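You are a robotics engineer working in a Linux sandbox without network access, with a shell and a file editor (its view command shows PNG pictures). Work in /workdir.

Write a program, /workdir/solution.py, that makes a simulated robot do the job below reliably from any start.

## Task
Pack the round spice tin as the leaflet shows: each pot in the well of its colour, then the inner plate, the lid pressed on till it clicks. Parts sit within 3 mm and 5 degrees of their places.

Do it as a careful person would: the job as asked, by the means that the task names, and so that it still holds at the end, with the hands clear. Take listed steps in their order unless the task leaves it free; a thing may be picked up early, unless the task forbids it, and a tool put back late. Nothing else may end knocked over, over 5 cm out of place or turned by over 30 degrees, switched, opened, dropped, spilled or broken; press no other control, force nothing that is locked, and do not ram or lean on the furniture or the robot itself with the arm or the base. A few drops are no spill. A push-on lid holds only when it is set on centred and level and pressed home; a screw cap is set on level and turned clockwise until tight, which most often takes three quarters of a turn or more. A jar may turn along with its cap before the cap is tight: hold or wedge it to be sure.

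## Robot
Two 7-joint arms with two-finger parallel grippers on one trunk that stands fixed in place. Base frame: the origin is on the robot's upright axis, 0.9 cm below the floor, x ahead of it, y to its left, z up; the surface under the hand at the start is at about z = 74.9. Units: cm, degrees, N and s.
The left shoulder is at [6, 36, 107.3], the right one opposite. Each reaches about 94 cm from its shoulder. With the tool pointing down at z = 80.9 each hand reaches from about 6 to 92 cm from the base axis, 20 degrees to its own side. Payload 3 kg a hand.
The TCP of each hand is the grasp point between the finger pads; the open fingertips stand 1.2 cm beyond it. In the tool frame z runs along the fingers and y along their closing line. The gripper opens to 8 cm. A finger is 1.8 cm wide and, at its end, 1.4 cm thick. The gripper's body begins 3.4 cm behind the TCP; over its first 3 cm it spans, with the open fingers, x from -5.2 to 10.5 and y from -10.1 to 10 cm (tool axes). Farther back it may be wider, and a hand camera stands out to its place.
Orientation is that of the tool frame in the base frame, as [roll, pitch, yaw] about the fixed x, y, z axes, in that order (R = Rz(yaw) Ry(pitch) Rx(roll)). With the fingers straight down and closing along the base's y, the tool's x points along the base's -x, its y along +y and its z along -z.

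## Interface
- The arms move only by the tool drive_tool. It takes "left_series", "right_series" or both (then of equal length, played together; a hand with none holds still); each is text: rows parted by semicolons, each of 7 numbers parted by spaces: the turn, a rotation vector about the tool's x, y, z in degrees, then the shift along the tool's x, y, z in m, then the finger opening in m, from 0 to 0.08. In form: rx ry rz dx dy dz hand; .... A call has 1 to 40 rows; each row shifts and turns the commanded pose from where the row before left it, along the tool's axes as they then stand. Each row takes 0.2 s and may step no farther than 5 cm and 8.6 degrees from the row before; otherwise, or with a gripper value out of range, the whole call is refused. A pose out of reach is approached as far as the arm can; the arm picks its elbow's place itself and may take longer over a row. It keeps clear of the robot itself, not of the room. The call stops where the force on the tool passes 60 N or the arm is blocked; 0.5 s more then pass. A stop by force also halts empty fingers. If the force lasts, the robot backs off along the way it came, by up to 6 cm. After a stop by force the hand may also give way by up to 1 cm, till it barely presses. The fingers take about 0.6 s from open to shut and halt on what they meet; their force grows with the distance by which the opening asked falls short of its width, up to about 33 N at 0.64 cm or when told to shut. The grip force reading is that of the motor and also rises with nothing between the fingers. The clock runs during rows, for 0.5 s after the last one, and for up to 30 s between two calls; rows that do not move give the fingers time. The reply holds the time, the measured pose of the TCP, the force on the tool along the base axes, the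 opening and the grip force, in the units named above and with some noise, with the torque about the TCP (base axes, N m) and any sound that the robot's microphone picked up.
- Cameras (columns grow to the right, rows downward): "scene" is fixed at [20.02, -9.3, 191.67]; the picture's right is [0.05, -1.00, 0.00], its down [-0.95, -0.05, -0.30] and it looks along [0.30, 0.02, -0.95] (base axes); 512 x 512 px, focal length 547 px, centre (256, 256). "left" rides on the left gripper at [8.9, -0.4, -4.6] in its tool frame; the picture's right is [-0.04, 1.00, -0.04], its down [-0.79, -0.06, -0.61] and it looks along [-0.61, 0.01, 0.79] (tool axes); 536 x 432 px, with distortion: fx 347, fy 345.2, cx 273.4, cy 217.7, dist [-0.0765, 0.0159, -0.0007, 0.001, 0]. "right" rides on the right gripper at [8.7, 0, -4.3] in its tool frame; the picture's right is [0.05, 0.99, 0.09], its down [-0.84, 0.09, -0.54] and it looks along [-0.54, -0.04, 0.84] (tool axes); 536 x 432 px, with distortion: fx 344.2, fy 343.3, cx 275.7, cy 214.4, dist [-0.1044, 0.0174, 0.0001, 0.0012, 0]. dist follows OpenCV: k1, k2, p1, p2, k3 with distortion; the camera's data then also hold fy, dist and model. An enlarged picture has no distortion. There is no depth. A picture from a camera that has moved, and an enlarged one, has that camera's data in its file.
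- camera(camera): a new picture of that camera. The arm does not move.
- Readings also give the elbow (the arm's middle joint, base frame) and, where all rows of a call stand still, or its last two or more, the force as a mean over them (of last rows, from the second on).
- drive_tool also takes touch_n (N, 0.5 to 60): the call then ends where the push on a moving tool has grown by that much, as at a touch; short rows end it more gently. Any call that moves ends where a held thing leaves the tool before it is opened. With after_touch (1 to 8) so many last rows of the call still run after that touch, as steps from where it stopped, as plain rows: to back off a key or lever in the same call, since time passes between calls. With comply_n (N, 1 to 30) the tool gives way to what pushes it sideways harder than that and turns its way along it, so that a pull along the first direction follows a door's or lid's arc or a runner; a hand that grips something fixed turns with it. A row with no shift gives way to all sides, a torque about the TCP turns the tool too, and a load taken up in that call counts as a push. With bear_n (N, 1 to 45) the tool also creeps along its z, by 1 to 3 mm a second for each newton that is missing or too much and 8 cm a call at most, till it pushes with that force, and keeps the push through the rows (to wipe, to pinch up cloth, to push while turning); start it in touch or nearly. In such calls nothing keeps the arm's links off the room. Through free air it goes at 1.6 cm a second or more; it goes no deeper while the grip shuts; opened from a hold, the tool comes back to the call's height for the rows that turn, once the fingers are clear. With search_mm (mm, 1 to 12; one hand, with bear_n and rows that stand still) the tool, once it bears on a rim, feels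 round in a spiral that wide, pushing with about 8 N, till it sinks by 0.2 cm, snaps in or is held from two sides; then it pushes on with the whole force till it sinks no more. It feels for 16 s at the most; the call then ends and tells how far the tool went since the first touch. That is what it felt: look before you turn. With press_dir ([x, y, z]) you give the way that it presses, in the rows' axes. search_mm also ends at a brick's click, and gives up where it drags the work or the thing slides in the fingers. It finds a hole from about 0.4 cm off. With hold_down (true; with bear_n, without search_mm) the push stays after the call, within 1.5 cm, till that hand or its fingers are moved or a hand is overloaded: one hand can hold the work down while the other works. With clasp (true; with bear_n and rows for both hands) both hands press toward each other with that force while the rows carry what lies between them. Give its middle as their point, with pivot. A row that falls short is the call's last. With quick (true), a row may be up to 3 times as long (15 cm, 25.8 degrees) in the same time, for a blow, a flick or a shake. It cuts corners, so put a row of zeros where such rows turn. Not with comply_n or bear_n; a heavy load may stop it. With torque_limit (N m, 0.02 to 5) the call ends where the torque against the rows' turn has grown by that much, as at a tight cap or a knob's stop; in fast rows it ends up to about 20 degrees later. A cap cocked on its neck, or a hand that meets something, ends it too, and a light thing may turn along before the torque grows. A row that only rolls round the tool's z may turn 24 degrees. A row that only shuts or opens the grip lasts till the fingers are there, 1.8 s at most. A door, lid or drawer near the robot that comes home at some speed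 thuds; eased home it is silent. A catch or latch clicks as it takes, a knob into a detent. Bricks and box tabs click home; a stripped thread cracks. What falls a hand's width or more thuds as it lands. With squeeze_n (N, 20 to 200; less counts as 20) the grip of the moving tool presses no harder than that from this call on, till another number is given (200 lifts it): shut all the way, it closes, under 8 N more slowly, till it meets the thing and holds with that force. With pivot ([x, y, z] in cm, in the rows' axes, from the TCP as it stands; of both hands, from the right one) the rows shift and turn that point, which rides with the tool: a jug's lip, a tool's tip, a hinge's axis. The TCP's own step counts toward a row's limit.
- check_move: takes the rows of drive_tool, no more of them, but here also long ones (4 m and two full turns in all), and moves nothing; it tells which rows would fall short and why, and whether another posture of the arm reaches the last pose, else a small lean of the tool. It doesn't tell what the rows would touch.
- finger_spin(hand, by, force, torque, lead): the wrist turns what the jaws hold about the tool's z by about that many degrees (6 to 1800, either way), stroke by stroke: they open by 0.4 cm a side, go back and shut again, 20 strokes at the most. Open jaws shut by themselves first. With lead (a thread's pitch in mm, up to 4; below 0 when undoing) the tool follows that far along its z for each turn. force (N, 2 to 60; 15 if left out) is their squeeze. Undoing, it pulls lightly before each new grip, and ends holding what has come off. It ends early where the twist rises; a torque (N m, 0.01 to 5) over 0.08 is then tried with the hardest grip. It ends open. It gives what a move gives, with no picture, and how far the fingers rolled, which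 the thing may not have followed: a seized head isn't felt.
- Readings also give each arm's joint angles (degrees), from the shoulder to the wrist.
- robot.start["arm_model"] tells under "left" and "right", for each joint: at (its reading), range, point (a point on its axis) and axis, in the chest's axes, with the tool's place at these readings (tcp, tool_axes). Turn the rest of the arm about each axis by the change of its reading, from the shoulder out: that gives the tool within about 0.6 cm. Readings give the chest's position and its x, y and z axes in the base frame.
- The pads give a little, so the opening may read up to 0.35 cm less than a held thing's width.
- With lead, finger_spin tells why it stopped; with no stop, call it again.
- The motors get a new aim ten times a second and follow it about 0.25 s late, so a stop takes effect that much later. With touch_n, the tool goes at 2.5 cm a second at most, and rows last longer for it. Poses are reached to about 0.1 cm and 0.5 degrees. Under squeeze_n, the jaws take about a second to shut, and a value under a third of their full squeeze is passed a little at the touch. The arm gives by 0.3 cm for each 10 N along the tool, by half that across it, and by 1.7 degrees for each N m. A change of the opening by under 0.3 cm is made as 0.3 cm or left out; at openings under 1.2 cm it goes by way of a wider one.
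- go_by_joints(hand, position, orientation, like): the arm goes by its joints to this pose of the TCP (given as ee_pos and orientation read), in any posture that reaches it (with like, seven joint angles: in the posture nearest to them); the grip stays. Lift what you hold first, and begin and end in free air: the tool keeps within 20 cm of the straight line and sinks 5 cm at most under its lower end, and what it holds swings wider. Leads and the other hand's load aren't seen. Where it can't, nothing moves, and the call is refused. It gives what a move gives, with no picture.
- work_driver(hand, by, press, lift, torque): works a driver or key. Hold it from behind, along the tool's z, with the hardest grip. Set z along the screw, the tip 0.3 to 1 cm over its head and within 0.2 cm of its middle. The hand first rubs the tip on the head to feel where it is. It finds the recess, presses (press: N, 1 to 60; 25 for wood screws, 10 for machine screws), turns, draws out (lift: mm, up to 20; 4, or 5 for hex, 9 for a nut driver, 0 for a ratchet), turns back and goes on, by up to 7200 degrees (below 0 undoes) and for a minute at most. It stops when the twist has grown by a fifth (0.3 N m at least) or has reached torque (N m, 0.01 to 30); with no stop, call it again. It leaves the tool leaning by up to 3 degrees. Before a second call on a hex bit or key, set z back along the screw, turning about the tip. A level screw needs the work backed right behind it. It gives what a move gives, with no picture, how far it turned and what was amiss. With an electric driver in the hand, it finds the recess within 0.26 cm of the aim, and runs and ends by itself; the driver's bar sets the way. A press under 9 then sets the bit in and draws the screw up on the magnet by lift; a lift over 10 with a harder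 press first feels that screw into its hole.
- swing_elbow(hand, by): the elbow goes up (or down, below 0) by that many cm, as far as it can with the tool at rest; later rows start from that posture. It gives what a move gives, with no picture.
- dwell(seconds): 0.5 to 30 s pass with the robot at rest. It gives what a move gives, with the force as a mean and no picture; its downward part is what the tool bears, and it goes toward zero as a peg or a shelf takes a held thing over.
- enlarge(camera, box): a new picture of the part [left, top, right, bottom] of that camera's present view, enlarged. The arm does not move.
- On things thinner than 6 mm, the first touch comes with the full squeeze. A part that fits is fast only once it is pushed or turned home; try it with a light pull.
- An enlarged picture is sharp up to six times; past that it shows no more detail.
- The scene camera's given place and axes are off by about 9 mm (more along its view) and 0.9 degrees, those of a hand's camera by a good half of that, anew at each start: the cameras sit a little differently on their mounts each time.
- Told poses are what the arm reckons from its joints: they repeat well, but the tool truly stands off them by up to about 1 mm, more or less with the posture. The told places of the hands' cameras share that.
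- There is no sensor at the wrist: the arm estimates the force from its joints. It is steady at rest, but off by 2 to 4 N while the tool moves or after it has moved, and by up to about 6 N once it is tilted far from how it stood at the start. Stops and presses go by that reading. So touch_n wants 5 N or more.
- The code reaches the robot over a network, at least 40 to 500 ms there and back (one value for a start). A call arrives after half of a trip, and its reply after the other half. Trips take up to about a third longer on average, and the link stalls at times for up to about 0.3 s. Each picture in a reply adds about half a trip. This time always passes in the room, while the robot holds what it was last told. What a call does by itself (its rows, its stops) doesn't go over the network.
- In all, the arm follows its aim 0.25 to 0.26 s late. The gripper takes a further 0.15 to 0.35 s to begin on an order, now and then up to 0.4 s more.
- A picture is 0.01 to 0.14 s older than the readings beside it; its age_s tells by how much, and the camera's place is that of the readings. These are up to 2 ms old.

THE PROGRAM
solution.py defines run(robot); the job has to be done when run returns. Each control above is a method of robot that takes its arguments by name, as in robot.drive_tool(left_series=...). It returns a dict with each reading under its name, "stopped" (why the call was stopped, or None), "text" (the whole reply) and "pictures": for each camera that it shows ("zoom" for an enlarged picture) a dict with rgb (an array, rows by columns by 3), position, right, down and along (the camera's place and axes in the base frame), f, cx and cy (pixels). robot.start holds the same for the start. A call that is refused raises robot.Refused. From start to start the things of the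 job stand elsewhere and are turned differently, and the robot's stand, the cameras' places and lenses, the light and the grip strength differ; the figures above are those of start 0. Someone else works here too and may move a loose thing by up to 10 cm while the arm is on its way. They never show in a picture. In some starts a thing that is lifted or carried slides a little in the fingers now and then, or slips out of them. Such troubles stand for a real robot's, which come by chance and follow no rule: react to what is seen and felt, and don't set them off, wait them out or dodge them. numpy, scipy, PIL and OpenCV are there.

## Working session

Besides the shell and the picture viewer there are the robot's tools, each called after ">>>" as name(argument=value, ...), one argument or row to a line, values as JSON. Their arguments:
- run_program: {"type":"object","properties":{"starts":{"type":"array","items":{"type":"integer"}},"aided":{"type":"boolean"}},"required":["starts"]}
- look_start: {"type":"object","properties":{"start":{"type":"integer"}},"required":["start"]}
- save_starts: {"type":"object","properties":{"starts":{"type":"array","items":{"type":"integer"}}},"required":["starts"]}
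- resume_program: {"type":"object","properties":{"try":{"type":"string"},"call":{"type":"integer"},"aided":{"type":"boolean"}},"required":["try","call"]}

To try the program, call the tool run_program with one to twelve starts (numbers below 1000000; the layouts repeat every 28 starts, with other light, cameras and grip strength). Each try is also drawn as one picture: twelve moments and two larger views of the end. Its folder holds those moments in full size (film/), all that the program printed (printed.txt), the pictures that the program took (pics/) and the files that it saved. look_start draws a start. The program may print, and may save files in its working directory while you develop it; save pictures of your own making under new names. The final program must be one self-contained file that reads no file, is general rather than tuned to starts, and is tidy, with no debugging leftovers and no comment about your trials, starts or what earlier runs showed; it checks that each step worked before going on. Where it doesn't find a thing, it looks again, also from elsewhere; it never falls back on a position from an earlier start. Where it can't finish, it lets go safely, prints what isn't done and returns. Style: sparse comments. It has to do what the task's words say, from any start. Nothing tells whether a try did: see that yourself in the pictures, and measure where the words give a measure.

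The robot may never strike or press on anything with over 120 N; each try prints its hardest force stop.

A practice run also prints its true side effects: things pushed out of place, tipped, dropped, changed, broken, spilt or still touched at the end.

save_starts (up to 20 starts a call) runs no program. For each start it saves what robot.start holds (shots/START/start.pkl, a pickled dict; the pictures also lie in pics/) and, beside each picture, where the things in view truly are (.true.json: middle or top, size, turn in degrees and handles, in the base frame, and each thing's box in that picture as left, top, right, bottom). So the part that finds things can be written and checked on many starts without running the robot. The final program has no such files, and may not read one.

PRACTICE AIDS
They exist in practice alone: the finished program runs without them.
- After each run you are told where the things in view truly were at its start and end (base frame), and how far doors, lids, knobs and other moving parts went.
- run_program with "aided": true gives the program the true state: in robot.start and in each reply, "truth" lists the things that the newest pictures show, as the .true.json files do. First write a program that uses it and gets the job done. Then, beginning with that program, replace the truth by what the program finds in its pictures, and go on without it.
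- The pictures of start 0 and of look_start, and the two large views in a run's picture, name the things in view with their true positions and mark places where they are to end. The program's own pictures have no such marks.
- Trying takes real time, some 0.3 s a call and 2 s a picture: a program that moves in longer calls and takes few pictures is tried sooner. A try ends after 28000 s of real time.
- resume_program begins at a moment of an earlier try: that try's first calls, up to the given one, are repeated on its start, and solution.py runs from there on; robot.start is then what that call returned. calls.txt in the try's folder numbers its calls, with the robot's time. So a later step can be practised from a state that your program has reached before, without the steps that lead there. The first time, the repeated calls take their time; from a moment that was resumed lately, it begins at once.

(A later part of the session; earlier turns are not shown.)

```bash
cd /workdir; wc -l src/*.py tmp/*.py; cat build.py; cat tmp/devtail.py; cat src/a_core.py
```

```text
   366 src/a_core.py
   206 src/b_find.py
    89 src/b_g_fallen.py
   178 src/b_map.py
   119 src/c_world.py
   334 src/d_motion.py
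   495 src/e_job.py
    12 tmp/a.py
    40 tmp/devtail.py
    52 tmp/dry.py
    11 tmp/ed.py
    16 tmp/grid.py
     8 tmp/j.py
    25 tmp/kin.py
    19 tmp/lib.py
    48 tmp/meas.py
    23 tmp/mont.py
    13 tmp/ortho0.py
    34 tmp/polar.py
    34 tmp/replay.py
    20 tmp/slides.py
    23 tmp/t1.py
    21 tmp/t2.py
    16 tmp/t3.py
    11 tmp/t4.py
    71 tmp/v0.py
    24 tmp/x1.py
  2308 total
import glob,sys,re
s=''.join(open(f).read() for f in sorted(glob.glob('/workdir/src/*.py')))
if 'final' in sys.argv:
    s=''.join(l for l in s.splitlines(True) if not l.lstrip().startswith('DEBUG('))
else:
    s+=open('/workdir/tmp/devtail.py').read()
    for a in sys.argv[1:]:s+=open(a).read()
compile(s,'solution.py','exec');open('/workdir/solution.py','w').write(s);print(len(s.splitlines()),'lines')


import pickle as _pk, time as _time, traceback as _tb
_LOG, _REC, _TRUTH = [], [], {}
_NAMES={'red':'chilli pot','pink':'rock salt pot','yellow':'turmeric pot','green':'fennel pot','brown':'ajwain pot','white':'salt pot','black':'mustard pot','tin':'round spice tin','lid':'spice tin lid','plate':'brass inner plate'}
def _fmt(a):
    if isinstance(a,(np.ndarray,np.floating,float)):
        a=np.asarray(a,float)
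        return '%.2f'%a if a.ndim==0 else '['+' '.join('%.2f'%v for v in a.ravel())+']'
    return str(a)
def DEBUG(*a):
    if isinstance(a[0],str):_LOG.append('%3d '%len(_REC)+' '.join(_fmt(v) for v in a if v is not None and not (isinstance(v,(str,list)) and not v)))
def HEARD(r):
    return [l for l in r['text'].split('\n') if l and not l.startswith(('left','right','chest','time','stopped','truth'))]
def ERR(p):
    t=_TRUTH.get(_NAMES[p.name])
    if t is None:return None
    c=p.place(p.shape.height/2*UP)
    return 'err'+_fmt(c-t['centre'])+' tilt %s'%t.get('tilt')
class _Proxy:
    def __init__(s,robot):
        s._r=robot;s.start=robot.start;s.Refused=robot.Refused
    def __getattr__(s,n):
        def call(**kw):
            r=getattr(s._r,n)(**kw);_REC.append((n,kw,r))
            if n=='camera':_TRUTH.clear()
            for t in r.get('truth') or []:_TRUTH[t['name']]=t
            return r
        return call
_run=run
def run(robot):
    t0=_time.time();c0=_time.process_time()
    try:_run(_Proxy(robot))
    except Exception:
        _LOG.append(_tb.format_exc());print(_tb.format_exc()[-600:])
    finally:
        _LOG.append('real %.0f cpu %.0f calls %d pics %d'%(_time.time()-t0,_time.process_time()-c0,len(_REC),sum(r[0]=='camera' for r in _REC)))
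        open('log.txt','w').write('\n'.join(_LOG)+'\n')
        _pk.dump((robot.start,_REC),open('rec.pkl','wb'))
def BUMP(goal,attempt):return 0
"""Packs the spice tin: pots in the leaflet's order, then the inner plate, then the lid.

Lengths are in cm, in the base frame. Parts are described for a tin of radius 10;
the common scale, the table's height and the cameras' mounts are measured on the spot.
"""
import contextlib
import itertools
import re
from collections import namedtuple

import cv2
import numpy as np
from scipy import ndimage
from scipy.optimize import least_squares, linear_sum_assignment
from scipy.spatial.distance import cdist
from scipy.spatial.transform import Rotation, Slerp

UP = np.array([0.0, 0.0, 1.0])
SIDES = {"left": 1, "right": -1}
FINGERTIP, PALM = 1.2, 3.4

# A ring is a circular edge: radius, height, and the half on which a camera above sees it.
# A drum is a solid piece: inner and outer radius, bottom and top.
FAR, ALL, NEAR = -1, 0, 1
Shape = namedtuple("Shape", "radius top face knob height seat rings drums")
POT = Shape(2.8, 3.56, 3.6, 0.75, 5.3, 0.6,
            ((2.8, 3.56, FAR), (2.8, 2.92, NEAR), (2.66, 0.2, NEAR), (0.75, 5.27, FAR)),
            ((0, 2.68, 0, 2.92), (0, 2.8, 2.92, 3.6), (0, 0.75, 3.6, 5.3)))
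PLATE = Shape(9.5, 1.0, 0.4, 0.9, 2.1, 6.2,
              ((9.48, 1.0, FAR), (9.48, 0.18, NEAR), (0.85, 2.05, FAR)),
              ((0, 9.5, 0, 0.4), (9.2, 9.5, 0.4, 1.0), (0, 0.9, 0.4, 2.1)))
LID = Shape(10.05, 1.0, 1.0, 1.2, 3.2, 8.0,
            ((10.07, 0.94, FAR), (10.07, 0.85, NEAR), (1.16, 3.13, FAR)),
            ((0, 10.05, 0, 1.0), (0, 1.2, 1.0, 3.2)))
TIN = Shape(10.0, 8.7, 8.7, 0.0, 8.7, 0.0,
            ((10.01, 8.7, FAR), (10.01, 8.55, NEAR), (9.73, 8.7, FAR), (9.68, 8.72, NEAR)),
            ((0, 10.0, 0, 0.6), (9.7, 10.0, 0.6, 8.75), (9.2, 9.7, 5.8, 6.2)))
WELL_PITCH, WELL_RADIUS, WELL_TOP = 6.23, 3.05, 2.0
LEDGE_RADIUS = 9.2
WELLS = np.array([[0, 0, 0]] + [[WELL_PITCH * np.cos(a), WELL_PITCH * np.sin(a), 0]
                                for a in np.radians(range(0, 360, 60))])
COLOURS = {"red": (142, 34, 30), "pink": (178, 102, 131), "yellow": (163, 129, 20),
           "green": (46, 104, 48), "brown": (88, 56, 36), "white": (172, 172, 172),
           "black": (33, 33, 33)}


class Trouble(Exception):
    """A step did not work out."""


def norm(v):
    return np.linalg.norm(v, axis=-1)


def unit(v):
    return v / (norm(v)[..., None] + 1e-12)


def wrap(angle):
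    return (angle + np.pi) % (2 * np.pi) - np.pi


def bearing(v):
    return np.arctan2(v[..., 1], v[..., 0])


def turn(vector):
    return cv2.Rodrigues(np.asarray(vector, float))[0]


def turn_vector(matrix):
    return Rotation.from_matrix(matrix).as_rotvec()


def heading(angle):
    return np.stack([np.cos(angle), np.sin(angle), np.zeros_like(angle, float)], -1)


def around(count):
    return heading(np.linspace(0, 2 * np.pi, count, endpoint=False))


def lattice(*axes):
    return np.stack(np.meshgrid(*axes, indexing="ij"), -1)


def span(reach, step):
    count = int(round(reach / step))
    return np.arange(-count, count + 1) * step


def at_height(point, z):
    return np.array([point[0], point[1], z], float)


def sample(image, pixels):
    flat = pixels.reshape(-1, 2).astype(np.float32)
    count = len(flat)
    width = min(max(count, 1), 4096)
    block = np.zeros((count // width + 1, width, 2), np.float32)
    block.reshape(-1, 2)[:count] = flat
    out = cv2.remap(image, block, None, cv2.INTER_LINEAR, borderMode=cv2.BORDER_REPLICATE)
    return out.reshape(-1, *image.shape[2:])[:count].reshape(pixels.shape[:-1] + image.shape[2:])


class Part:
    """A round part; pos is the middle of its underside."""

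    def __init__(self, name, shape, pos, scale, spin=(0.0, 0.0, 0.0)):
        self.name, self.shape, self.scale = name, shape, scale
        self.pos, self.spin = np.array(pos, float), np.array(spin, float)

    def moved(self, pos, spin=None):
        return Part(self.name, self.shape, pos, self.scale, self.spin if spin is None else spin)

    @property
    def radius(self):
        return self.shape.radius * self.scale

    @property
    def axis(self):
        return turn(self.spin)[:, 2]

    @property
    def tilt(self):
        return np.degrees(np.arccos(np.clip(self.axis[2], -1, 1)))

    def place(self, local):
        return self.pos + self.scale * np.asarray(local) @ turn(self.spin).T

    def local(self, points):
        return (points - self.pos) @ turn(self.spin) / self.scale

    @property
    def bottom(self):
        """The height of its lowest point."""
        slant = np.sqrt(max(1 - self.axis[2] ** 2, 0))
        return min(self.place(z * UP)[2] - radius * self.scale * slant
                   for _, radius, *ends in self.shape.drums for z in ends)

    def swung(self, vector):
        """Turned about its knob."""
        knob = (self.shape.height - 0.6) * UP
        turned = self.moved(self.pos, turn_vector(turn(vector) @ turn(self.spin)))
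        return turned.moved(self.pos + self.place(knob) - turned.place(knob))

    def gap(self, points, exact=False):
        """The points' distance from the cylinder round the part, or from the part itself."""
        local = self.local(points)
        out, z = norm(local[..., :2]), local[..., 2]
        drums = self.shape.drums if exact else [(0, self.shape.radius, 0, self.shape.height)]
        return self.scale * np.min([np.hypot(out - np.clip(out, inner, outer), z - np.clip(z, low, high))
                                    for inner, outer, low, high in drums], axis=0)

    def rims(self):
        return self.place(np.vstack([radius * around(int(14 * radius)) + z * UP
                                     for inner, outer, low, high in self.shape.drums
                                     for radius in (inner, outer) for z in (low, high)]))

    def hides(self, eye, points):
        """Which of the points lie behind this part as seen from eye."""
        eye, points = self.local(eye), self.local(points)
        ray = eye - points
        rise = np.where(abs(ray[..., 2]) < 1e-6, 1e-6, ray[..., 2])
        nearest = -(points[..., :2] * ray[..., :2]).sum(-1) / ((ray[..., :2] ** 2).sum(-1) + 1e-9)

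        def level(z):
            return np.clip((z - points[..., 2]) / rise, 0, 1)

        def off_axis(t):
            return norm(points[..., :2] + t[..., None] * ray[..., :2])

        def meets(radius, top):
            low, high = np.minimum(level(0), level(top)), np.maximum(level(0), level(top))
            return (high > low) & (off_axis(np.clip(nearest, low, high)) < radius + 0.15)

        solid = meets(self.shape.radius, self.shape.top)
        if self.shape != TIN:
            return solid | meets(self.shape.knob, self.shape.height)
        walled = (off_axis(level(TIN.top)) > 9.55) | (
            (off_axis(level(PLATE.seat)) > LEDGE_RADIUS - 0.15) & (points[..., 2] < PLATE.seat - 0.3))
        return np.where(norm(points[..., :2]) < 9.7, walled, solid)

    def outline(self, view, others=(), wells=True):
        """Local points and tangents of the edges that this view should show, and their share of all."""
        points, tangents = contour(self.shape, self.local(view.eye), wells)
        placed = self.place(points)
        keep = view.shows(placed, [p for p in others if p.name != self.name])
        if self.shape == TIN:
            keep &= (points[:, 2] > WELL_TOP + 1) | ~self.hides(view.eye, placed)
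        return points[keep], tangents[keep], keep.mean()


def contour(shape, eye, wells=False):
    """Points and tangents of a shape's edges as seen from eye, all in the shape's frame."""
    rings = [(np.zeros(3), *ring) for ring in shape.rings]
    if shape == TIN and wells:
        rings += [(middle, WELL_RADIUS, WELL_TOP, ALL) for middle in WELLS]
    points, tangents = [], []
    for middle, radius, z, side in rings:
        if eye[2] < z:
            side = NEAR if z > 0.5 else ALL
        out = around(int(30 * radius ** 0.7))
        out = out[(out @ (eye - middle) - radius) * side >= 0]
        points.append(middle + radius * out + z * UP)
        tangents.append(np.cross(UP, out))
    aside = norm(eye[:2])
    for (_, radius, low, high), side in itertools.product(shape.drums, (-1, 1)):
        if radius < min(aside, 3):
            levels = np.arange(high - 0.2, low + 0.2, -0.25 * norm(eye) / aside)
            points.append(radius * heading(bearing(eye) + side * np.arccos(radius / aside)) + levels[:, None] * UP)
            tangents.append(np.tile(UP, (len(levels), 1)))
    points, tangents = np.vstack(points), np.vstack(tangents)
    behind = (points[:, 2] > shape.face) & ((points[:, 2] - shape.face) * aside < (shape.face - eye[2]) * shape.radius)
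    return points[~behind], tangents[~behind]


class Camera:
    """What is learnt about a camera: its mount's error (shift, turn) and its colour cast."""

    def __init__(self):
        self.mount = np.zeros(6)
        self.gain = np.ones(3, np.float32)


class View:
    def __init__(self, picture, camera, tool=None):
        self.camera, self.tool = camera, tool
        self.rgb = picture["rgb"].astype(np.float32)
        self.told_eye = np.array(picture["position"], float)
        u, _, v = np.linalg.svd(np.array([picture["right"], picture["down"], picture["along"]], float))
        self.told_axes = u @ v
        self.focal = np.array([picture["f"], picture.get("fy", picture["f"])])
        self.centre = np.array([picture["cx"], picture["cy"]]) - 0.5
        self.dist = np.array(picture.get("dist", np.zeros(5)), float)
        self.fields = {}
        self.mask_fingers()

    def mask_fingers(self, margin=0.25):
        self.clear = np.zeros(self.rgb.shape[:2], np.uint8)
        self.clear[3:-3, 3:-3] = 255
        if self.tool is None:
            return
        pos, axes, opening = self.tool
        for side, (low, high, thick) in itertools.product((-1, 1), ((-1, FINGERTIP, 1.5), (-3.4, -1, 3.2))):
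            box = lattice([-1 - margin, 1 + margin], side * (opening / 2 + np.array([-margin, thick + margin])),
                          [low, high + margin]).reshape(-1, 3)
            corners = np.clip(self.project(pos + box @ axes.T), -3000, 3000).astype(np.int32)
            cv2.fillConvexPoly(self.clear, cv2.convexHull(corners), 0)

    @property
    def eye(self):
        return self.told_eye + self.camera.mount[:3] @ self.told_axes

    def project(self, points, mount=None):
        mount = self.camera.mount if mount is None else mount
        q = (points - self.told_eye - mount[:3] @ self.told_axes) @ (turn(mount[3:]) @ self.told_axes).T
        depth = np.maximum(q[..., 2], 1e-2)
        x, y = q[..., 0] / depth, q[..., 1] / depth
        k1, k2, p1, p2, k3 = self.dist
        r2 = np.minimum(x * x + y * y, 2.2)
        gain = 1 + r2 * (k1 + r2 * (k2 + r2 * k3)) + 2 * np.clip(p1 * y + p2 * x, -0.01, 0.01)
        return np.stack([x * gain + p2 * r2, y * gain + p1 * r2], -1) * self.focal + self.centre

    def pixel_size(self, point):
        return norm(point - self.eye) / self.focal[0]

    def shows(self, points, parts=()):
        seen = sample(self.clear, self.project(points)) > 250
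        for part in parts:
            seen &= ~part.hides(self.eye, points)
        return seen

    def colours(self, points):
        return sample(self.rgb, self.project(points)) * self.camera.gain

    def field(self, blur):
        if blur not in self.fields:
            self.fields[blur] = edge_field(self.rgb, blur) * (self.clear[..., None] > 0)
        return self.fields[blur]

    def normals(self, points, tangents):
        along = self.project(points + 0.01 * tangents) - self.project(points)
        return unit(along[:, ::-1] * [-1, 1])

    def agreement(self, points, normals, blur=0.8):
        """From -1 to 1: how clearly an edge with the given normal runs through each point."""
        doubled = np.stack([normals[:, 0] ** 2 - normals[:, 1] ** 2, 2 * normals.prod(1)], -1)
        return (sample(self.field(blur), self.project(points)) * doubled).sum(-1)

    def edges(self, points, normals, reach):
        """The nearest clear edge across each point, in pixels, and whether there is one."""
        steps = span(reach + 2, 0.25)
        start = self.project(points)
        line = start[:, None] + steps[:, None] * normals[:, None]
        beside = (normals[:, ::-1] * [-1, 1])[:, None]
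        profile = sum(sample(self.rgb, line + k * beside) for k in (-1.2, 0, 1.2)) / 3
        slope = 4 * norm(ndimage.gaussian_filter1d(profile, 2.4, axis=1, order=1, mode="nearest"))
        peak = (slope == ndimage.maximum_filter1d(slope, 7, axis=1)) & (abs(steps) <= reach)
        merit = slope * peak * np.exp(-(steps / reach) ** 2)
        row, best = np.arange(len(start)), np.clip(merit.argmax(1), 1, len(steps) - 2)
        before, here, after = (slope[row, best + k] for k in (-1, 0, 1))
        shift = steps[best] + 0.25 * np.clip((after - before) / (2 * (2 * here - before - after) + 1e-6), -1, 1)
        found = start + shift[:, None] * normals
        return found, peak[row, best] & (here > 3.5) & (sample(self.clear, found) > 250)


def edge_field(rgb, blur):
    """Edge direction as (cos 2a, sin 2a), fading out where the contrast is low."""
    image = cv2.GaussianBlur(np.sqrt(rgb + 10), (0, 0), blur)
    gx, gy = (cv2.Sobel(image, -1, *order, scale=(blur + 0.5) / 8) for order in ((1, 0), (0, 1)))
    xx, yy, xy = (cv2.transform(a, np.ones((1, 3))) for a in (gx * gx, gy * gy, gx * gy))
    return np.stack([xx - yy, 2 * xy], -1) / (xx + yy + 0.09)[..., None]


def match(view, part, reach, others=(), rise=0.0, wells=True):
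    """Slides the part's outline over the picture; gives the best place and its score."""
    local, tangents, _ = part.outline(view, others, wells)
    if len(local) < 12:
        return part, 0.0
    stride = 1 + len(local) // 220
    points = part.place(local[::stride])
    normals = view.normals(points, tangents[::stride] @ turn(part.spin).T)
    pixel = view.pixel_size(points.mean(0))
    blur = 0.8 if pixel > 0.08 else 1.6
    step = 1.2 * blur * pixel
    shifts = lattice(span(reach, step), span(reach, step), span(rise, 2 * step)).reshape(-1, 3)
    scores = view.agreement(points + shifts[:, None], normals, blur).mean(1)
    return part.moved(part.pos + shifts[scores.argmax()]), scores.max()


def trace(view, part, reach, others=(), wells=True):
    """Pairs outline points with picture edges: local points, pixels, normals, number sought."""
    local, tangents, _ = part.outline(view, others, wells)
    if not len(local):
        return local, np.zeros((0, 2)), np.zeros((0, 2)), 0
    points = part.place(local)
    normals = view.normals(points, tangents @ turn(part.spin).T)
    pixels, found = view.edges(points, normals, reach)
    return local[found], pixels[found], normals[found], len(local)


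def refine(views, part, freedom, others=(), frame=np.eye(3), reaches=(4, 2.5, 1.5)):
    """Fits the pose to the edges; gives it with the share of the outline that lies on edges.

    freedom: about how far the part may shift (cm) along the frame's axes and turn (rad) about them.
    """
    freedom = np.array(freedom, float)
    free = freedom > 0

    def posed(x):
        change = np.zeros(6)
        change[free] = x * freedom[free]
        return part.moved(part.pos + frame @ change[:3]).swung(frame @ change[3:])

    def misfit(x):
        trial = posed(x)
        return np.concatenate([((view.project(trial.place(local)) - pixels) * normals).sum(1)
                               for view, (local, pixels, normals, _) in zip(views, traces)] + [0.5 * x])

    x = np.zeros(free.sum())
    for reach in reaches:
        traces = [trace(view, posed(x), reach, others) for view in views]
        x = least_squares(misfit, x, loss="soft_l1", f_scale=0.3, xtol=1e-4, ftol=1e-5).x
    sought = sum(t[3] for t in traces)
    return posed(x), (abs(misfit(x)[:-len(x)]) < 0.9).sum() / max(sought, 20)
```

```bash
cd /workdir; cat src/b_find.py src/b_g_fallen.py src/b_map.py
```

```text
class Chart:
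    """A level grid over the table; rows run along x, columns along y."""

    def __init__(self, step, low=(15.0, -90.0), high=(120.0, 90.0)):
        self.step, self.low = step, np.array(low, float)
        self.xy = lattice(np.arange(low[0], high[0], step), np.arange(low[1], high[1], step))

    def level(self, z):
        return np.dstack([self.xy, np.full(self.xy.shape[:2], z)])

    def read(self, layer, points):
        return sample(layer, ((points[..., :2] - self.low) / self.step)[..., ::-1])

    def peaks(self, layer, floor, gap, count):
        size = 2 * int(gap / self.step) + 1
        rows, cols = np.nonzero((layer == ndimage.maximum_filter(layer, size)) & (layer > floor))
        best = np.argsort(-layer[rows, cols])[:count]
        return list(zip(rows[best], cols[best]))

    def circles(self, view, z, radii):
        """For each radius, how well a level circle at height z round each cell lies on edges."""
        pixels = view.project(self.level(z))
        blur = self.step / view.pixel_size(at_height(view.eye, z)) / 2.5
        seen = cv2.erode(sample(view.clear, pixels), np.ones((3, 3))) > 250
        field = edge_field(sample(cv2.GaussianBlur(view.rgb, (0, 0), blur), pixels), 0.7) * seen[..., None]
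        scores = []
        for radius in np.asarray(radii) / self.step:
            offsets = lattice(*[span(radius + 2, 1)] * 2)
            angle = 2 * np.arctan2(offsets[..., 0], offsets[..., 1])
            ring = np.maximum(0, 1 - abs(norm(offsets) - radius))
            ring /= ring.sum()
            total = cv2.filter2D(field[..., 0], -1, ring * np.cos(angle), borderType=cv2.BORDER_CONSTANT)
            total += cv2.filter2D(field[..., 1], -1, ring * np.sin(angle), borderType=cv2.BORDER_CONSTANT)
            scores.append(total)
        return np.array(scores), seen


def tone(rgb):
    """Two colour ratios and the brightness, as logarithms."""
    log = np.log(np.asarray(rgb, np.float32) + 12)
    return np.stack([log[..., 0] - log[..., 1], log[..., 2] - log[..., 1], log.max(-1)], -1)


def shade(rgb):
    """A colour's hue and saturation, with its brightness counting for little."""
    rgb = np.asarray(rgb, np.float32) + 4
    top = rgb.max(-1, keepdims=True)
    return np.concatenate([rgb / top, 0.3 * np.log(top)], -1)


def colour_gaps(rgb):
    """How far a colour lies from each of COLOURS."""
    return norm(shade(rgb)[..., None, :] - shade(list(COLOURS.values())))


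def colour_name(rgb):
    return list(COLOURS)[colour_gaps(rgb).argmin()]


def face_colour(view, middle, radius, others=()):
    points = middle + radius * np.concatenate([share * around(16) for share in (0.55, 0.7, 0.85)])
    seen = view.shows(points, others)
    return np.median(view.colours(points[seen]), axis=0) if seen.mean() > 0.3 else None


def name_disc(view, middle, radius):
    """Tells the tin, the plate and the lid apart by what lies inside a large circle."""
    points = middle + radius * np.concatenate([share * around(40) for share in np.arange(0.25, 0.9, 0.1)])
    seen = view.shows(points)
    if seen.mean() < 0.5:
        return None
    red, blue, light = tone(view.colours(points[seen])).T
    if np.mean((blue < -0.55) & (red > 0) & (red < 0.75)) > 0.85:
        return "plate"
    if np.mean(np.hypot(red - np.median(red), blue - np.median(blue)) < 0.1) > 0.85:
        knob = middle + lattice(span(2, 0.25), span(2, 0.25), [1.0]).reshape(-1, 3)
        dark = np.mean(tone(view.colours(knob))[:, 2] < np.median(light) - 0.5)
        return "lid" if dark > 0.1 and np.hypot(np.median(red), np.median(blue)) < 0.3 else None
    hues = [red > 0.8, (red < -0.4) & (blue < -0.3), (blue < -0.8) & (red < 0.6), (red > 0.3) & (blue > 0.1)]
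    return "tin" if sum(hue.mean() > 0.015 for hue in hues) >= 2 else None


def find_discs(view, table):
    """The tin, plate and lid as they appear in one view."""
    chart, radii, found = Chart(0.4), np.arange(8.2, 11.5, 0.25), {}
    for z, shapes in ((TIN.top, {"tin": TIN}), (LID.top, {"plate": PLATE, "lid": LID})):
        scores, _ = chart.circles(view, table + z, radii)
        for cell in chart.peaks(scores.max(0), 0.42, 6, 5):
            radius = radii[scores[:, cell[0], cell[1]].argmax()]
            name = name_disc(view, at_height(chart.xy[cell], table + z), radius)
            if name in shapes and name not in found:
                found[name] = Part(name, shapes[name], at_height(chart.xy[cell], table),
                                   radius / shapes[name].radius)
    return list(found.values())


def judge_pot(views, pot, others):
    """The score of the pot's outline and its colour in each view that shows enough of it."""
    scores, colours = [], []
    others = [p for p in others if p.name != pot.name]
    for view in views:
        if not view.shows(pot.place(POT.top * UP)):
            continue
        local, tangents, share = pot.outline(view, others)
        colour = face_colour(view, pot.place(POT.top * UP), pot.radius, others)
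        if share > 0.55 and colour is not None:
            points = pot.place(local)
            scores.append(view.agreement(points, view.normals(points, tangents)).mean())
            colours.append(colour)
    return np.array(scores), np.array(colours)


def find_pots(views, table, scale, others, chart):
    """The best upright pot of each colour that stands on the table within the chart."""
    total, count = 0, 0
    for view in views:
        scores, seen = chart.circles(view, table + 3.3 * scale, [POT.radius * scale])
        total, count = total + scores[0] * seen, count + seen
    best = {}
    for cell in chart.peaks(total / np.maximum(count, 1), 0.25, 2, 40):
        pot = Part("pot", POT, at_height(chart.xy[cell], table), scale)
        if any(norm((pot.pos - p.pos)[:2]) < p.radius + pot.radius - 1 for p in others):
            continue
        showing = [view for view in views if view.shows(pot.place(POT.top * UP))]
        pot, share = refine(showing, pot, [1, 1, 0, 0, 0, 0], others, reaches=(4, 1.5))
        scores, colours = judge_pot(showing, pot, others)
        if len(scores) < min(2, len(views)):
            continue
        good = scores >= np.median(scores)
        gaps = np.median(colour_gaps(colours[good]), axis=0)
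        pot.name = list(COLOURS)[gaps.argmin()]
        merit = scores[good].mean() + share - 2 * gaps.min()
        DEBUG(pot, scores[good].mean(), share, gaps.min(), merit, np.median(colours[good], axis=0))
        if merit > best.get(pot.name, (0.95,))[0]:
            best[pot.name] = merit, pot
    return {name: pot for name, (_, pot) in best.items()}


def adjust(sightings, table, scale, tolerance, rounds=8):
    """Fits the cameras' mounts, the table's height, the scale and the parts' places together.

    A sighting is (view, part, local points, pixels, normals); the parts stand on the table.
    """
    cameras = list({id(s[0].camera): s[0].camera for s in sightings}.values())
    parts = list({id(s[1]): s[1] for s in sightings}.values())
    spread = np.array([0.5] * 3 + [0.008] * 3)
    split = 2 + 6 * len(cameras)

    def misfit(values, view, part, local, pixels, normals):
        points = [values[8], values[9], values[0]] + values[1] * local @ turn(values[10] * UP).T
        gaps = ((view.project(points, values[2:8] * spread) - pixels) * normals).sum(1)
        return gaps * view.pixel_size(part.pos) / tolerance

    x = np.concatenate([[table, scale]] + [c.mount / spread for c in cameras]
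                       + [[*p.pos[:2], p.spin[2]] for p in parts])
    pull, damping = np.zeros(len(x)), np.full(len(x), 0.01)
    pull[2:split], damping[split + 2::3] = 1, 1e5
    for _ in range(rounds):
        normal, slope = np.diag(pull + damping), pull * x
        for sighting in sightings:
            used = np.r_[0, 1, 2 + 6 * cameras.index(sighting[0].camera) + np.arange(6),
                         split + 3 * parts.index(sighting[1]) + np.arange(3)]
            gaps = misfit(x[used], *sighting)
            rates = np.array([misfit(x[used] + nudge, *sighting) - gaps for nudge in 1e-4 * np.eye(11)]) / 1e-4
            weighted = rates / (1 + gaps ** 2)
            normal[np.ix_(used, used)] += weighted @ rates.T
            slope[used] += weighted @ gaps
        x -= np.linalg.solve(normal, slope)
    for camera, mount in zip(cameras, x[2:split].reshape(-1, 6)):
        camera.mount = mount * spread
    for part, (px, py, yaw) in zip(parts, x[split:].reshape(-1, 3)):
        part.pos, part.spin, part.scale = np.array([px, py, x[0]]), yaw * UP, x[1]
    return x[0], x[1]


def turn_of_wells(views, tin, others=()):
    """The tin, turned by up to 30 degrees so that its wells lie on those in the pictures."""
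    def score(trial):
        total = 0.0
        for view in views:
            local, tangents, _ = trial.outline(view, others)
            points = trial.place(local)
            total += view.agreement(points, view.normals(points, tangents @ turn(trial.spin).T), 1.6).sum()
        return total

    return max((tin.moved(tin.pos, tin.spin + a * UP) for a in np.radians(span(30, 2))), key=score)


def name_wells(views, tin, others=()):
    """The well's number for each colour."""
    found = []
    for middle in WELLS:
        colours = [face_colour(view, tin.place(middle + WELL_TOP * UP), 2.6 * tin.scale, [tin, *others])
                   for view in views]
        colours = [c for c in colours if c is not None]
        if not colours:
            raise Trouble("a well can't be seen")
        found.append(np.mean(colours, axis=0))
    costs = colour_gaps(np.array(found) * np.mean(list(COLOURS.values())) / np.mean(found))
    numbers, colours = linear_sum_assignment(costs)
    DEBUG(costs[numbers, colours])
    if costs[numbers, colours].max() > 0.45:
        raise Trouble("the wells' colours are unclear")
    return {list(COLOURS)[c]: int(n) for n, c in zip(numbers, colours)}


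class PoseSearch:
    """Finds a part in any pose: random poses are scored on edges and colour, and the best are improved."""

    TINTS = {**COLOURS, "plate": (125, 95, 30), "lid": (125, 125, 125)}
    ELEVATIONS = np.radians(np.arange(-85, 90, 10))

    def __init__(self, views, part, table, others):
        self.views, self.part, self.table, self.others = views, part, table, others
        self.random = np.random.default_rng(0)
        self.middle = part.shape.top / 2 * UP
        self.patterns = np.array([self.pattern(elevation) for elevation in self.ELEVATIONS])
        self.tints = []
        for view in views:
            gaps = norm(shade(cv2.GaussianBlur(view.rgb, (0, 0), 1) * view.camera.gain) - shade(self.TINTS[part.name]))
            self.tints.append(np.clip((0.36 - gaps) / 0.18, 0, 1) * (view.clear > 0))

    def pattern(self, elevation):
        """Seen from this elevation: 40 points on edges, their 40 tangents, 16 on the part's colour, 24 off it."""
        shape, sight = self.part.shape, np.array([np.cos(elevation), 0, np.sin(elevation)])
        points, tangents = contour(shape, self.middle + 27 * sight)
        some = np.linspace(0, len(points) - 1, 40).astype(int)
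        near = shape.radius * heading(np.linspace(-1.2, 1.2, 16))
        face = shape.radius * around(16) * np.tile([[0.55], [0.88]], (8, 1)) + shape.top * UP
        beyond = 1.13 * shape.radius * around(24) + shape.top * UP
        if shape == POT:
            beyond[:, 2] += np.where(beyond[:, 0] > 0, -1.2, 0.3)
        tinted = face if elevation > 0.2 else near + (shape.top - 0.33) * UP
        return self.part.scale * np.vstack([points[some] - self.middle, tangents[some],
                                            tinted - self.middle, beyond - self.middle])

    def half_height(self, axes):
        upright = abs(axes[:, 2])
        return self.part.radius * np.sqrt(1 - upright ** 2) + self.middle[2] * self.part.scale * upright

    def score(self, middles, axes, blur):
        total = 0
        for view, tint in zip(self.views, self.tints):
            sight = unit(view.eye - middles)
            rise = (sight * axes).sum(1)
            ahead = unit(sight - rise[:, None] * axes)
            pattern = self.patterns[abs(np.arcsin(rise)[:, None] - self.ELEVATIONS).argmin(1)]
            pattern = pattern @ np.stack([ahead, np.cross(axes, ahead), axes], 1)
            points = (middles[:, None] + pattern[:, :40]).reshape(-1, 3)
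            edges = view.agreement(points, view.normals(points, pattern[:, 40:80].reshape(-1, 3)), blur)
            tinted = sample(tint, view.project(middles[:, None] + pattern[:, 80:]))
            total += edges.reshape(-1, 40).mean(1) + 0.6 * tinted[:, :16].mean(1) - 0.3 * tinted[:, 16:].mean(1)
        sunk = self.table - 0.3 + self.half_height(axes) - middles[:, 2]
        cuts = [0.85 * self.middle[2] * self.part.scale - other.gap(middles, True) for other in self.others]
        return total / len(self.views) - np.maximum(np.max([sunk, *cuts], axis=0), 0)

    def scatter(self, centre, reach, count):
        """Random poses on the table or on the other parts; those are kept that have the right colour near."""
        axes = unit(self.random.normal(size=(count, 3)))
        if self.part.shape != POT:
            axes = unit(axes + 1.02 * UP)
        axes[::8] = UP * (1 - 1e-9)
        middles = at_height(centre, self.table) + self.random.uniform(-reach, reach, (count, 3)) * [1, 1, 0]
        props = [(other.gap(middles + [0, 0, other.pos[2] - self.table]) < self.part.radius)
                 * (other.place(other.shape.height * UP)[2] - self.table) for other in self.others]
        lift = np.max(props, axis=0) * self.random.uniform(-0.2, 1, count).clip(0)
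        middles[:, 2] += self.half_height(axes) + lift
        caps = middles + 0.8 * self.middle[2] * self.part.scale * axes
        tinted = sum(sample(cv2.GaussianBlur(cv2.dilate(tint, np.ones((35, 35))), (0, 0), 8), view.project(caps))
                     for view, tint in zip(self.views, self.tints))
        kept = np.argsort(-tinted + self.random.uniform(0, 0.3, count))[:count // 8]
        return middles[kept], axes[kept]

    def find(self, centre, reach=13):
        middles, axes = self.scatter(centre, reach, 480000)
        scores = np.concatenate([self.score(*batch, 2.4) for batch in zip(np.split(middles, 30), np.split(axes, 30))])
        for count, blur, steps in ((1200, 2.4, np.geomspace(0.2, 0.06, 16)), (300, 1.6, np.geomspace(0.1, 0.02, 30)),
                                   (40, 0.8, np.geomspace(0.04, 0.004, 60))):
            kept = np.argsort(-scores)[:count]
            middles, axes = middles[kept], axes[kept]
            scores = self.score(middles, axes, blur)
            for step in steps:
                shifted = middles + self.random.normal(0, 0.7 * step * self.part.radius, middles.shape)
                turned = unit(axes + self.random.normal(0, step, axes.shape))
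                trial = self.score(shifted, turned, blur)
                better = trial > scores
                middles[better], axes[better], scores[better] = shifted[better], turned[better], trial[better]
        middle, axis = middles[scores.argmax()], axes[scores.argmax()]
        guess = self.part.moved(middle - self.middle[2] * self.part.scale * axis,
                                unit(np.cross(UP, axis)) * np.arccos(axis[2]))
        found, share = refine(self.views, guess, [0.3, 0.3, 0.3, 0.1, 0.1, 0], self.others, turn(guess.spin), (3, 1.5))
        DEBUG(" fallen", self.part.name, len(self.views), scores.max(), share, found.pos, found.tilt, ERR(found))
        return found if scores.max() + share > 1.15 else None


class Leaflet:
    """A leaning card. pose: x, y of the middle of its foot, heading, width, slope."""

    ASPECT, DEPTH = 0.72, 0.46
    ICONS = [(x, 0.871) for x in (0.086, 0.149, 0.211, 0.324, 0.387, 0.45)]

    def __init__(self, pose, table):
        self.pose, self.table = np.array(pose, float), table
        x, y, angle, self.width, self.slope = pose
        self.foot, self.back = np.array([x, y, table]), heading(angle)
        self.across = np.cross(self.back, UP)
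        self.rising = np.cos(self.slope) * self.back + np.sin(self.slope) * UP
        self.facing = np.cross(self.across, self.rising)

    def place(self, spots):
        return self.foot + self.width * np.asarray(spots) @ [self.across, self.ASPECT * self.rising]

    def hides(self, eye, points):
        ray = points - eye
        hit = eye + ray * ((self.foot - eye) @ self.facing / np.minimum(ray @ self.facing, -1e-6))[..., None]
        across, up = ((hit - self.foot) @ axis for axis in (self.across, self.rising))
        return (abs(across) < self.width / 2 + 1) & (up > -1) & (up < self.ASPECT * self.width + 1)

    def heights(self, points):
        across, back = ((points - self.foot) @ axis for axis in (self.across, self.back))
        under = (abs(across) < self.width / 2 + 0.5) & (back < self.DEPTH * self.width)
        return under * np.clip(back * np.tan(self.slope), 0, self.ASPECT * self.width * np.sin(self.slope))

    def fitted(self, views, others, reaches):
        run = np.linspace(0.03, 0.97, 30)
        level = [(x - 0.5, y) for y in (0, 1) for x in run]
        spots = np.array(level + [(x, y) for x in (-0.5, 0.5) for y in run])
        best = self
        for reach in reaches:
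            points, traces = best.place(spots), []
            tangents = np.repeat([best.across, best.rising], len(level), axis=0)
            for view in views:
                normals = view.normals(points, tangents)
                pixels, found = view.edges(points, normals, reach)
                found &= view.shows(points, others)
                traces.append((view, spots[found], pixels[found], normals[found]))

            def misfit(pose):
                trial = Leaflet(pose, self.table)
                return np.concatenate([((view.project(trial.place(at)) - pixels) * normals).sum(1)
                                       for view, at, pixels, normals in traces]
                                      + [(pose - self.pose) * [1, 1, 20, 1, 40]])

            best = Leaflet(least_squares(misfit, best.pose, loss="cauchy", f_scale=reach / 4,
                                         x_scale="jac", max_nfev=20).x, self.table)
        return best

    def order(self, view, wells):
        """The pots' order: the middle one, then round the ring as the icons show."""
        patch = lattice(span(0.005, 0.0025), span(0.007, 0.0035)).reshape(-1, 2)
        icons = np.median(view.colours(self.place(np.array(self.ICONS)[:, None] + patch)), axis=1)
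        middle, *ring = sorted(wells, key=wells.get)
        gaps = colour_gaps(icons * np.mean([COLOURS[name] for name in ring]) / icons.mean())
        rounds = [(ring[k:] + ring[:k])[::way] for k in range(6) for way in (1, -1)]
        costs = [np.mean([gap[list(COLOURS).index(name)] for gap, name in zip(gaps, names)]) for names in rounds]
        DEBUG(np.sort(costs)[:2])
        return [middle] + rounds[int(np.argmin(costs))], min(costs) < 0.3


def surface_masks(view):
    """Pixels that look like the table's paint, and those that look like its worn patches."""
    rgb = cv2.GaussianBlur(view.rgb, (0, 0), 1.2) * view.camera.gain.astype(np.float32)
    tones = tone(rgb)
    red, blue, light = tones.transpose(2, 0, 1)
    bluish = (blue - red > 0.15) & (blue > -0.05)
    usual = np.median(tones[bluish], axis=0) if bluish.any() else np.zeros(3)
    paint = bluish & (np.hypot(red - usual[0], blue - usual[1]) < 0.22) & (abs(light - usual[2]) < 0.55)
    worn = (abs(red - 0.09) < 0.12) & (abs(blue + 0.36) < 0.2) & (light > usual[2] + 0.1)
    between = np.ones((9, 9), np.uint8)
    worn |= (cv2.dilate(paint.astype(np.uint8), between) & cv2.dilate(worn.astype(np.uint8), between)
             & ~paint & (light > usual[2] - 0.2)).astype(bool)
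    return [(mask * view.clear).astype(np.uint8) for mask in (paint, worn)]


class Ground:
    """Where the bare table was seen, and how tall whatever stands elsewhere may be."""

    TALLEST = 28

    def __init__(self, views, table):
        self.views, self.table, self.chart = views, table, Chart(0.5)
        self.masks = [surface_masks(view) for view in views]
        pixels = [view.project(self.chart.level(table)) for view in views]
        paint, worn = (sum(sample(masks[k], at) > 250 for masks, at in zip(self.masks, pixels)) for k in (0, 1))
        self.worn = ndimage.binary_dilation((worn >= 2) & (worn > 2 * paint), iterations=3)
        self.bare = (paint >= 1) | (self.worn & (worn >= 1))
        labels, _ = ndimage.label(ndimage.binary_opening(self.bare & (paint + worn >= 2), iterations=2))
        sizes = np.bincount(labels.ravel(), weights=paint.ravel() > 0)
        cells = np.argwhere((labels > 0) & (sizes[labels] > 800))[:, ::-1].astype(np.int32)
        self.top = cv2.fillConvexPoly(np.zeros(labels.shape, np.uint8), cv2.convexHull(cells), 1) > 0

    def find_leaflet(self, parts):
        cells = self.chart.level(self.table)
        covered = np.where(self.bare, -1.0, 1.0)
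        for part in parts:
            covered[norm((cells - part.pos)[..., :2]) < part.radius + 1] = 0
        offsets = lattice(span(30, self.chart.step), span(30, self.chart.step), [0.0])[:, :, 0]
        best = 0.0, None
        for angle, width in itertools.product(np.radians(span(30, 2)), np.arange(37, 47, 1.5)):
            back, across = offsets @ heading(angle), abs(offsets @ heading(angle + np.pi / 2)) - width / 2
            inner = (back > 0) & (back < 10) & (across < 0) & ((back < 3) | (across > -3))
            outer = (back > -3) & (back < 10) & (across < 3) & ((back < 0) | (across > 0))
            score = cv2.filter2D(covered, -1, (inner / inner.sum() - outer / outer.sum()) / 2)
            if score.max() > best[0]:
                cell = np.unravel_index(score.argmax(), score.shape)
                best = score.max(), Leaflet([*self.chart.xy[cell], angle, width, np.radians(62)], self.table)
        DEBUG(best[0], best[1].pose)
        return best[1].fitted(self.views, parts, (10, 6, 3, 2)) if best[0] > 0.55 else None

    def votes(self, voxels, known):
        """For each voxel, how many views show it, show the table through it, and show something foreign."""
        seen, free, foreign = np.zeros((3,) + voxels.shape[:-1], int)
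        for view, (paint, worn) in zip(self.views, self.masks):
            pixels = view.project(voxels)
            shown = (sample(view.clear, pixels) > 250) & (voxels[..., 2] < view.eye[2] - 5)
            points, pixels = voxels[shown], pixels[shown]
            ray = unit(points - view.eye)
            behind = view.eye + ray * ((self.table - view.eye[2]) / ray[:, 2:])
            on_worn, on_top = (self.chart.read(layer.astype(np.uint8), behind) > 0 for layer in (self.worn, self.top))
            inner = sample(cv2.erode(paint | worn, np.ones((3, 3))), pixels) > 250
            table = inner & ((sample(paint, pixels) > 250) | on_worn)
            expected = np.any([thing.hides(view.eye, behind) for thing in known], axis=0)
            seen[shown] += 1
            free[shown] += table
            foreign[shown] += ~table & ((view.colours(points).max(-1) < 60) | (on_top & ~expected))
        return seen, free, foreign

    def heights(self, chart, parts, leaflet):
        """The tops of all that isn't a part of the job."""
        levels = np.arange(2.0, self.TALLEST + 1, 2.0)
        seen, free, foreign = self.votes(np.array([chart.level(self.table + z) for z in levels]), [*parts, leaflet])
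        # Steel mirrors the table, so a thing may show only from some height on.
        solid = (foreign >= 3) & (foreign >= 0.75 * seen)
        cells = chart.level(self.table)
        below = self.chart.read((~self.bare).astype(np.uint8), cells) > 0
        for k in range(len(levels)):
            below = solid[k] = (solid[k] | below) & (free[k] == 0)
        tops = (solid * (levels[:, None, None] + 1)).max(0)
        for part in parts:
            tops[norm((cells - part.pos)[..., :2]) < part.radius + 1.5] = 0
        across, back = ((cells - leaflet.foot) @ axis for axis in (leaflet.across, leaflet.back))
        tops[(abs(across) < leaflet.width / 2 + 2) & (back > -2) & (back < leaflet.DEPTH * leaflet.width)] = 0
        return ndimage.grey_opening(tops * (tops > 4), (2, 2))


class Room:
    """Distances to the things that are not to be touched."""

    def __init__(self, ground, parts, leaflet):
        self.chart, self.table = Chart(1.0), ground.table
        self.cells = self.chart.level(self.table)
        on_table = ground.chart.read(ground.top.astype(np.uint8), self.cells) > 0
        self.clutter = ground.heights(self.chart, parts, leaflet) * ndimage.binary_dilation(on_table, iterations=6)
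        self.clutter *= ndimage.binary_dilation((self.clutter > 0) & ndimage.binary_erosion(on_table, iterations=2),
                                                iterations=8)
        tops = np.maximum(self.clutter, leaflet.heights(self.cells))
        self.space = ndimage.distance_transform_edt(on_table & (tops == 0))
        # There may be a wall anywhere beside or behind the table.
        in_front = (np.cumsum(on_table, axis=0) == 0) & (abs(self.cells[..., 1]) < 58)
        tops[(ndimage.distance_transform_edt(~on_table) > 3) & ~in_front] = 90
        self.gaps = ndimage.distance_transform_edt(tops[..., None] <= np.arange(45))

    def gap(self, points):
        cells = points - at_height(self.chart.low, self.table)
        return ndimage.map_coordinates(self.gaps, np.moveaxis(cells, -1, 0), order=1, mode="nearest")

    def patches(self, mask, least):
        """The cells of each connected patch of the mask, largest first."""
        labels, count = ndimage.label(mask)
        patches = [self.cells[labels == k + 1] for k in range(count)]
        return sorted((patch for patch in patches if len(patch) >= least), key=len, reverse=True)
```

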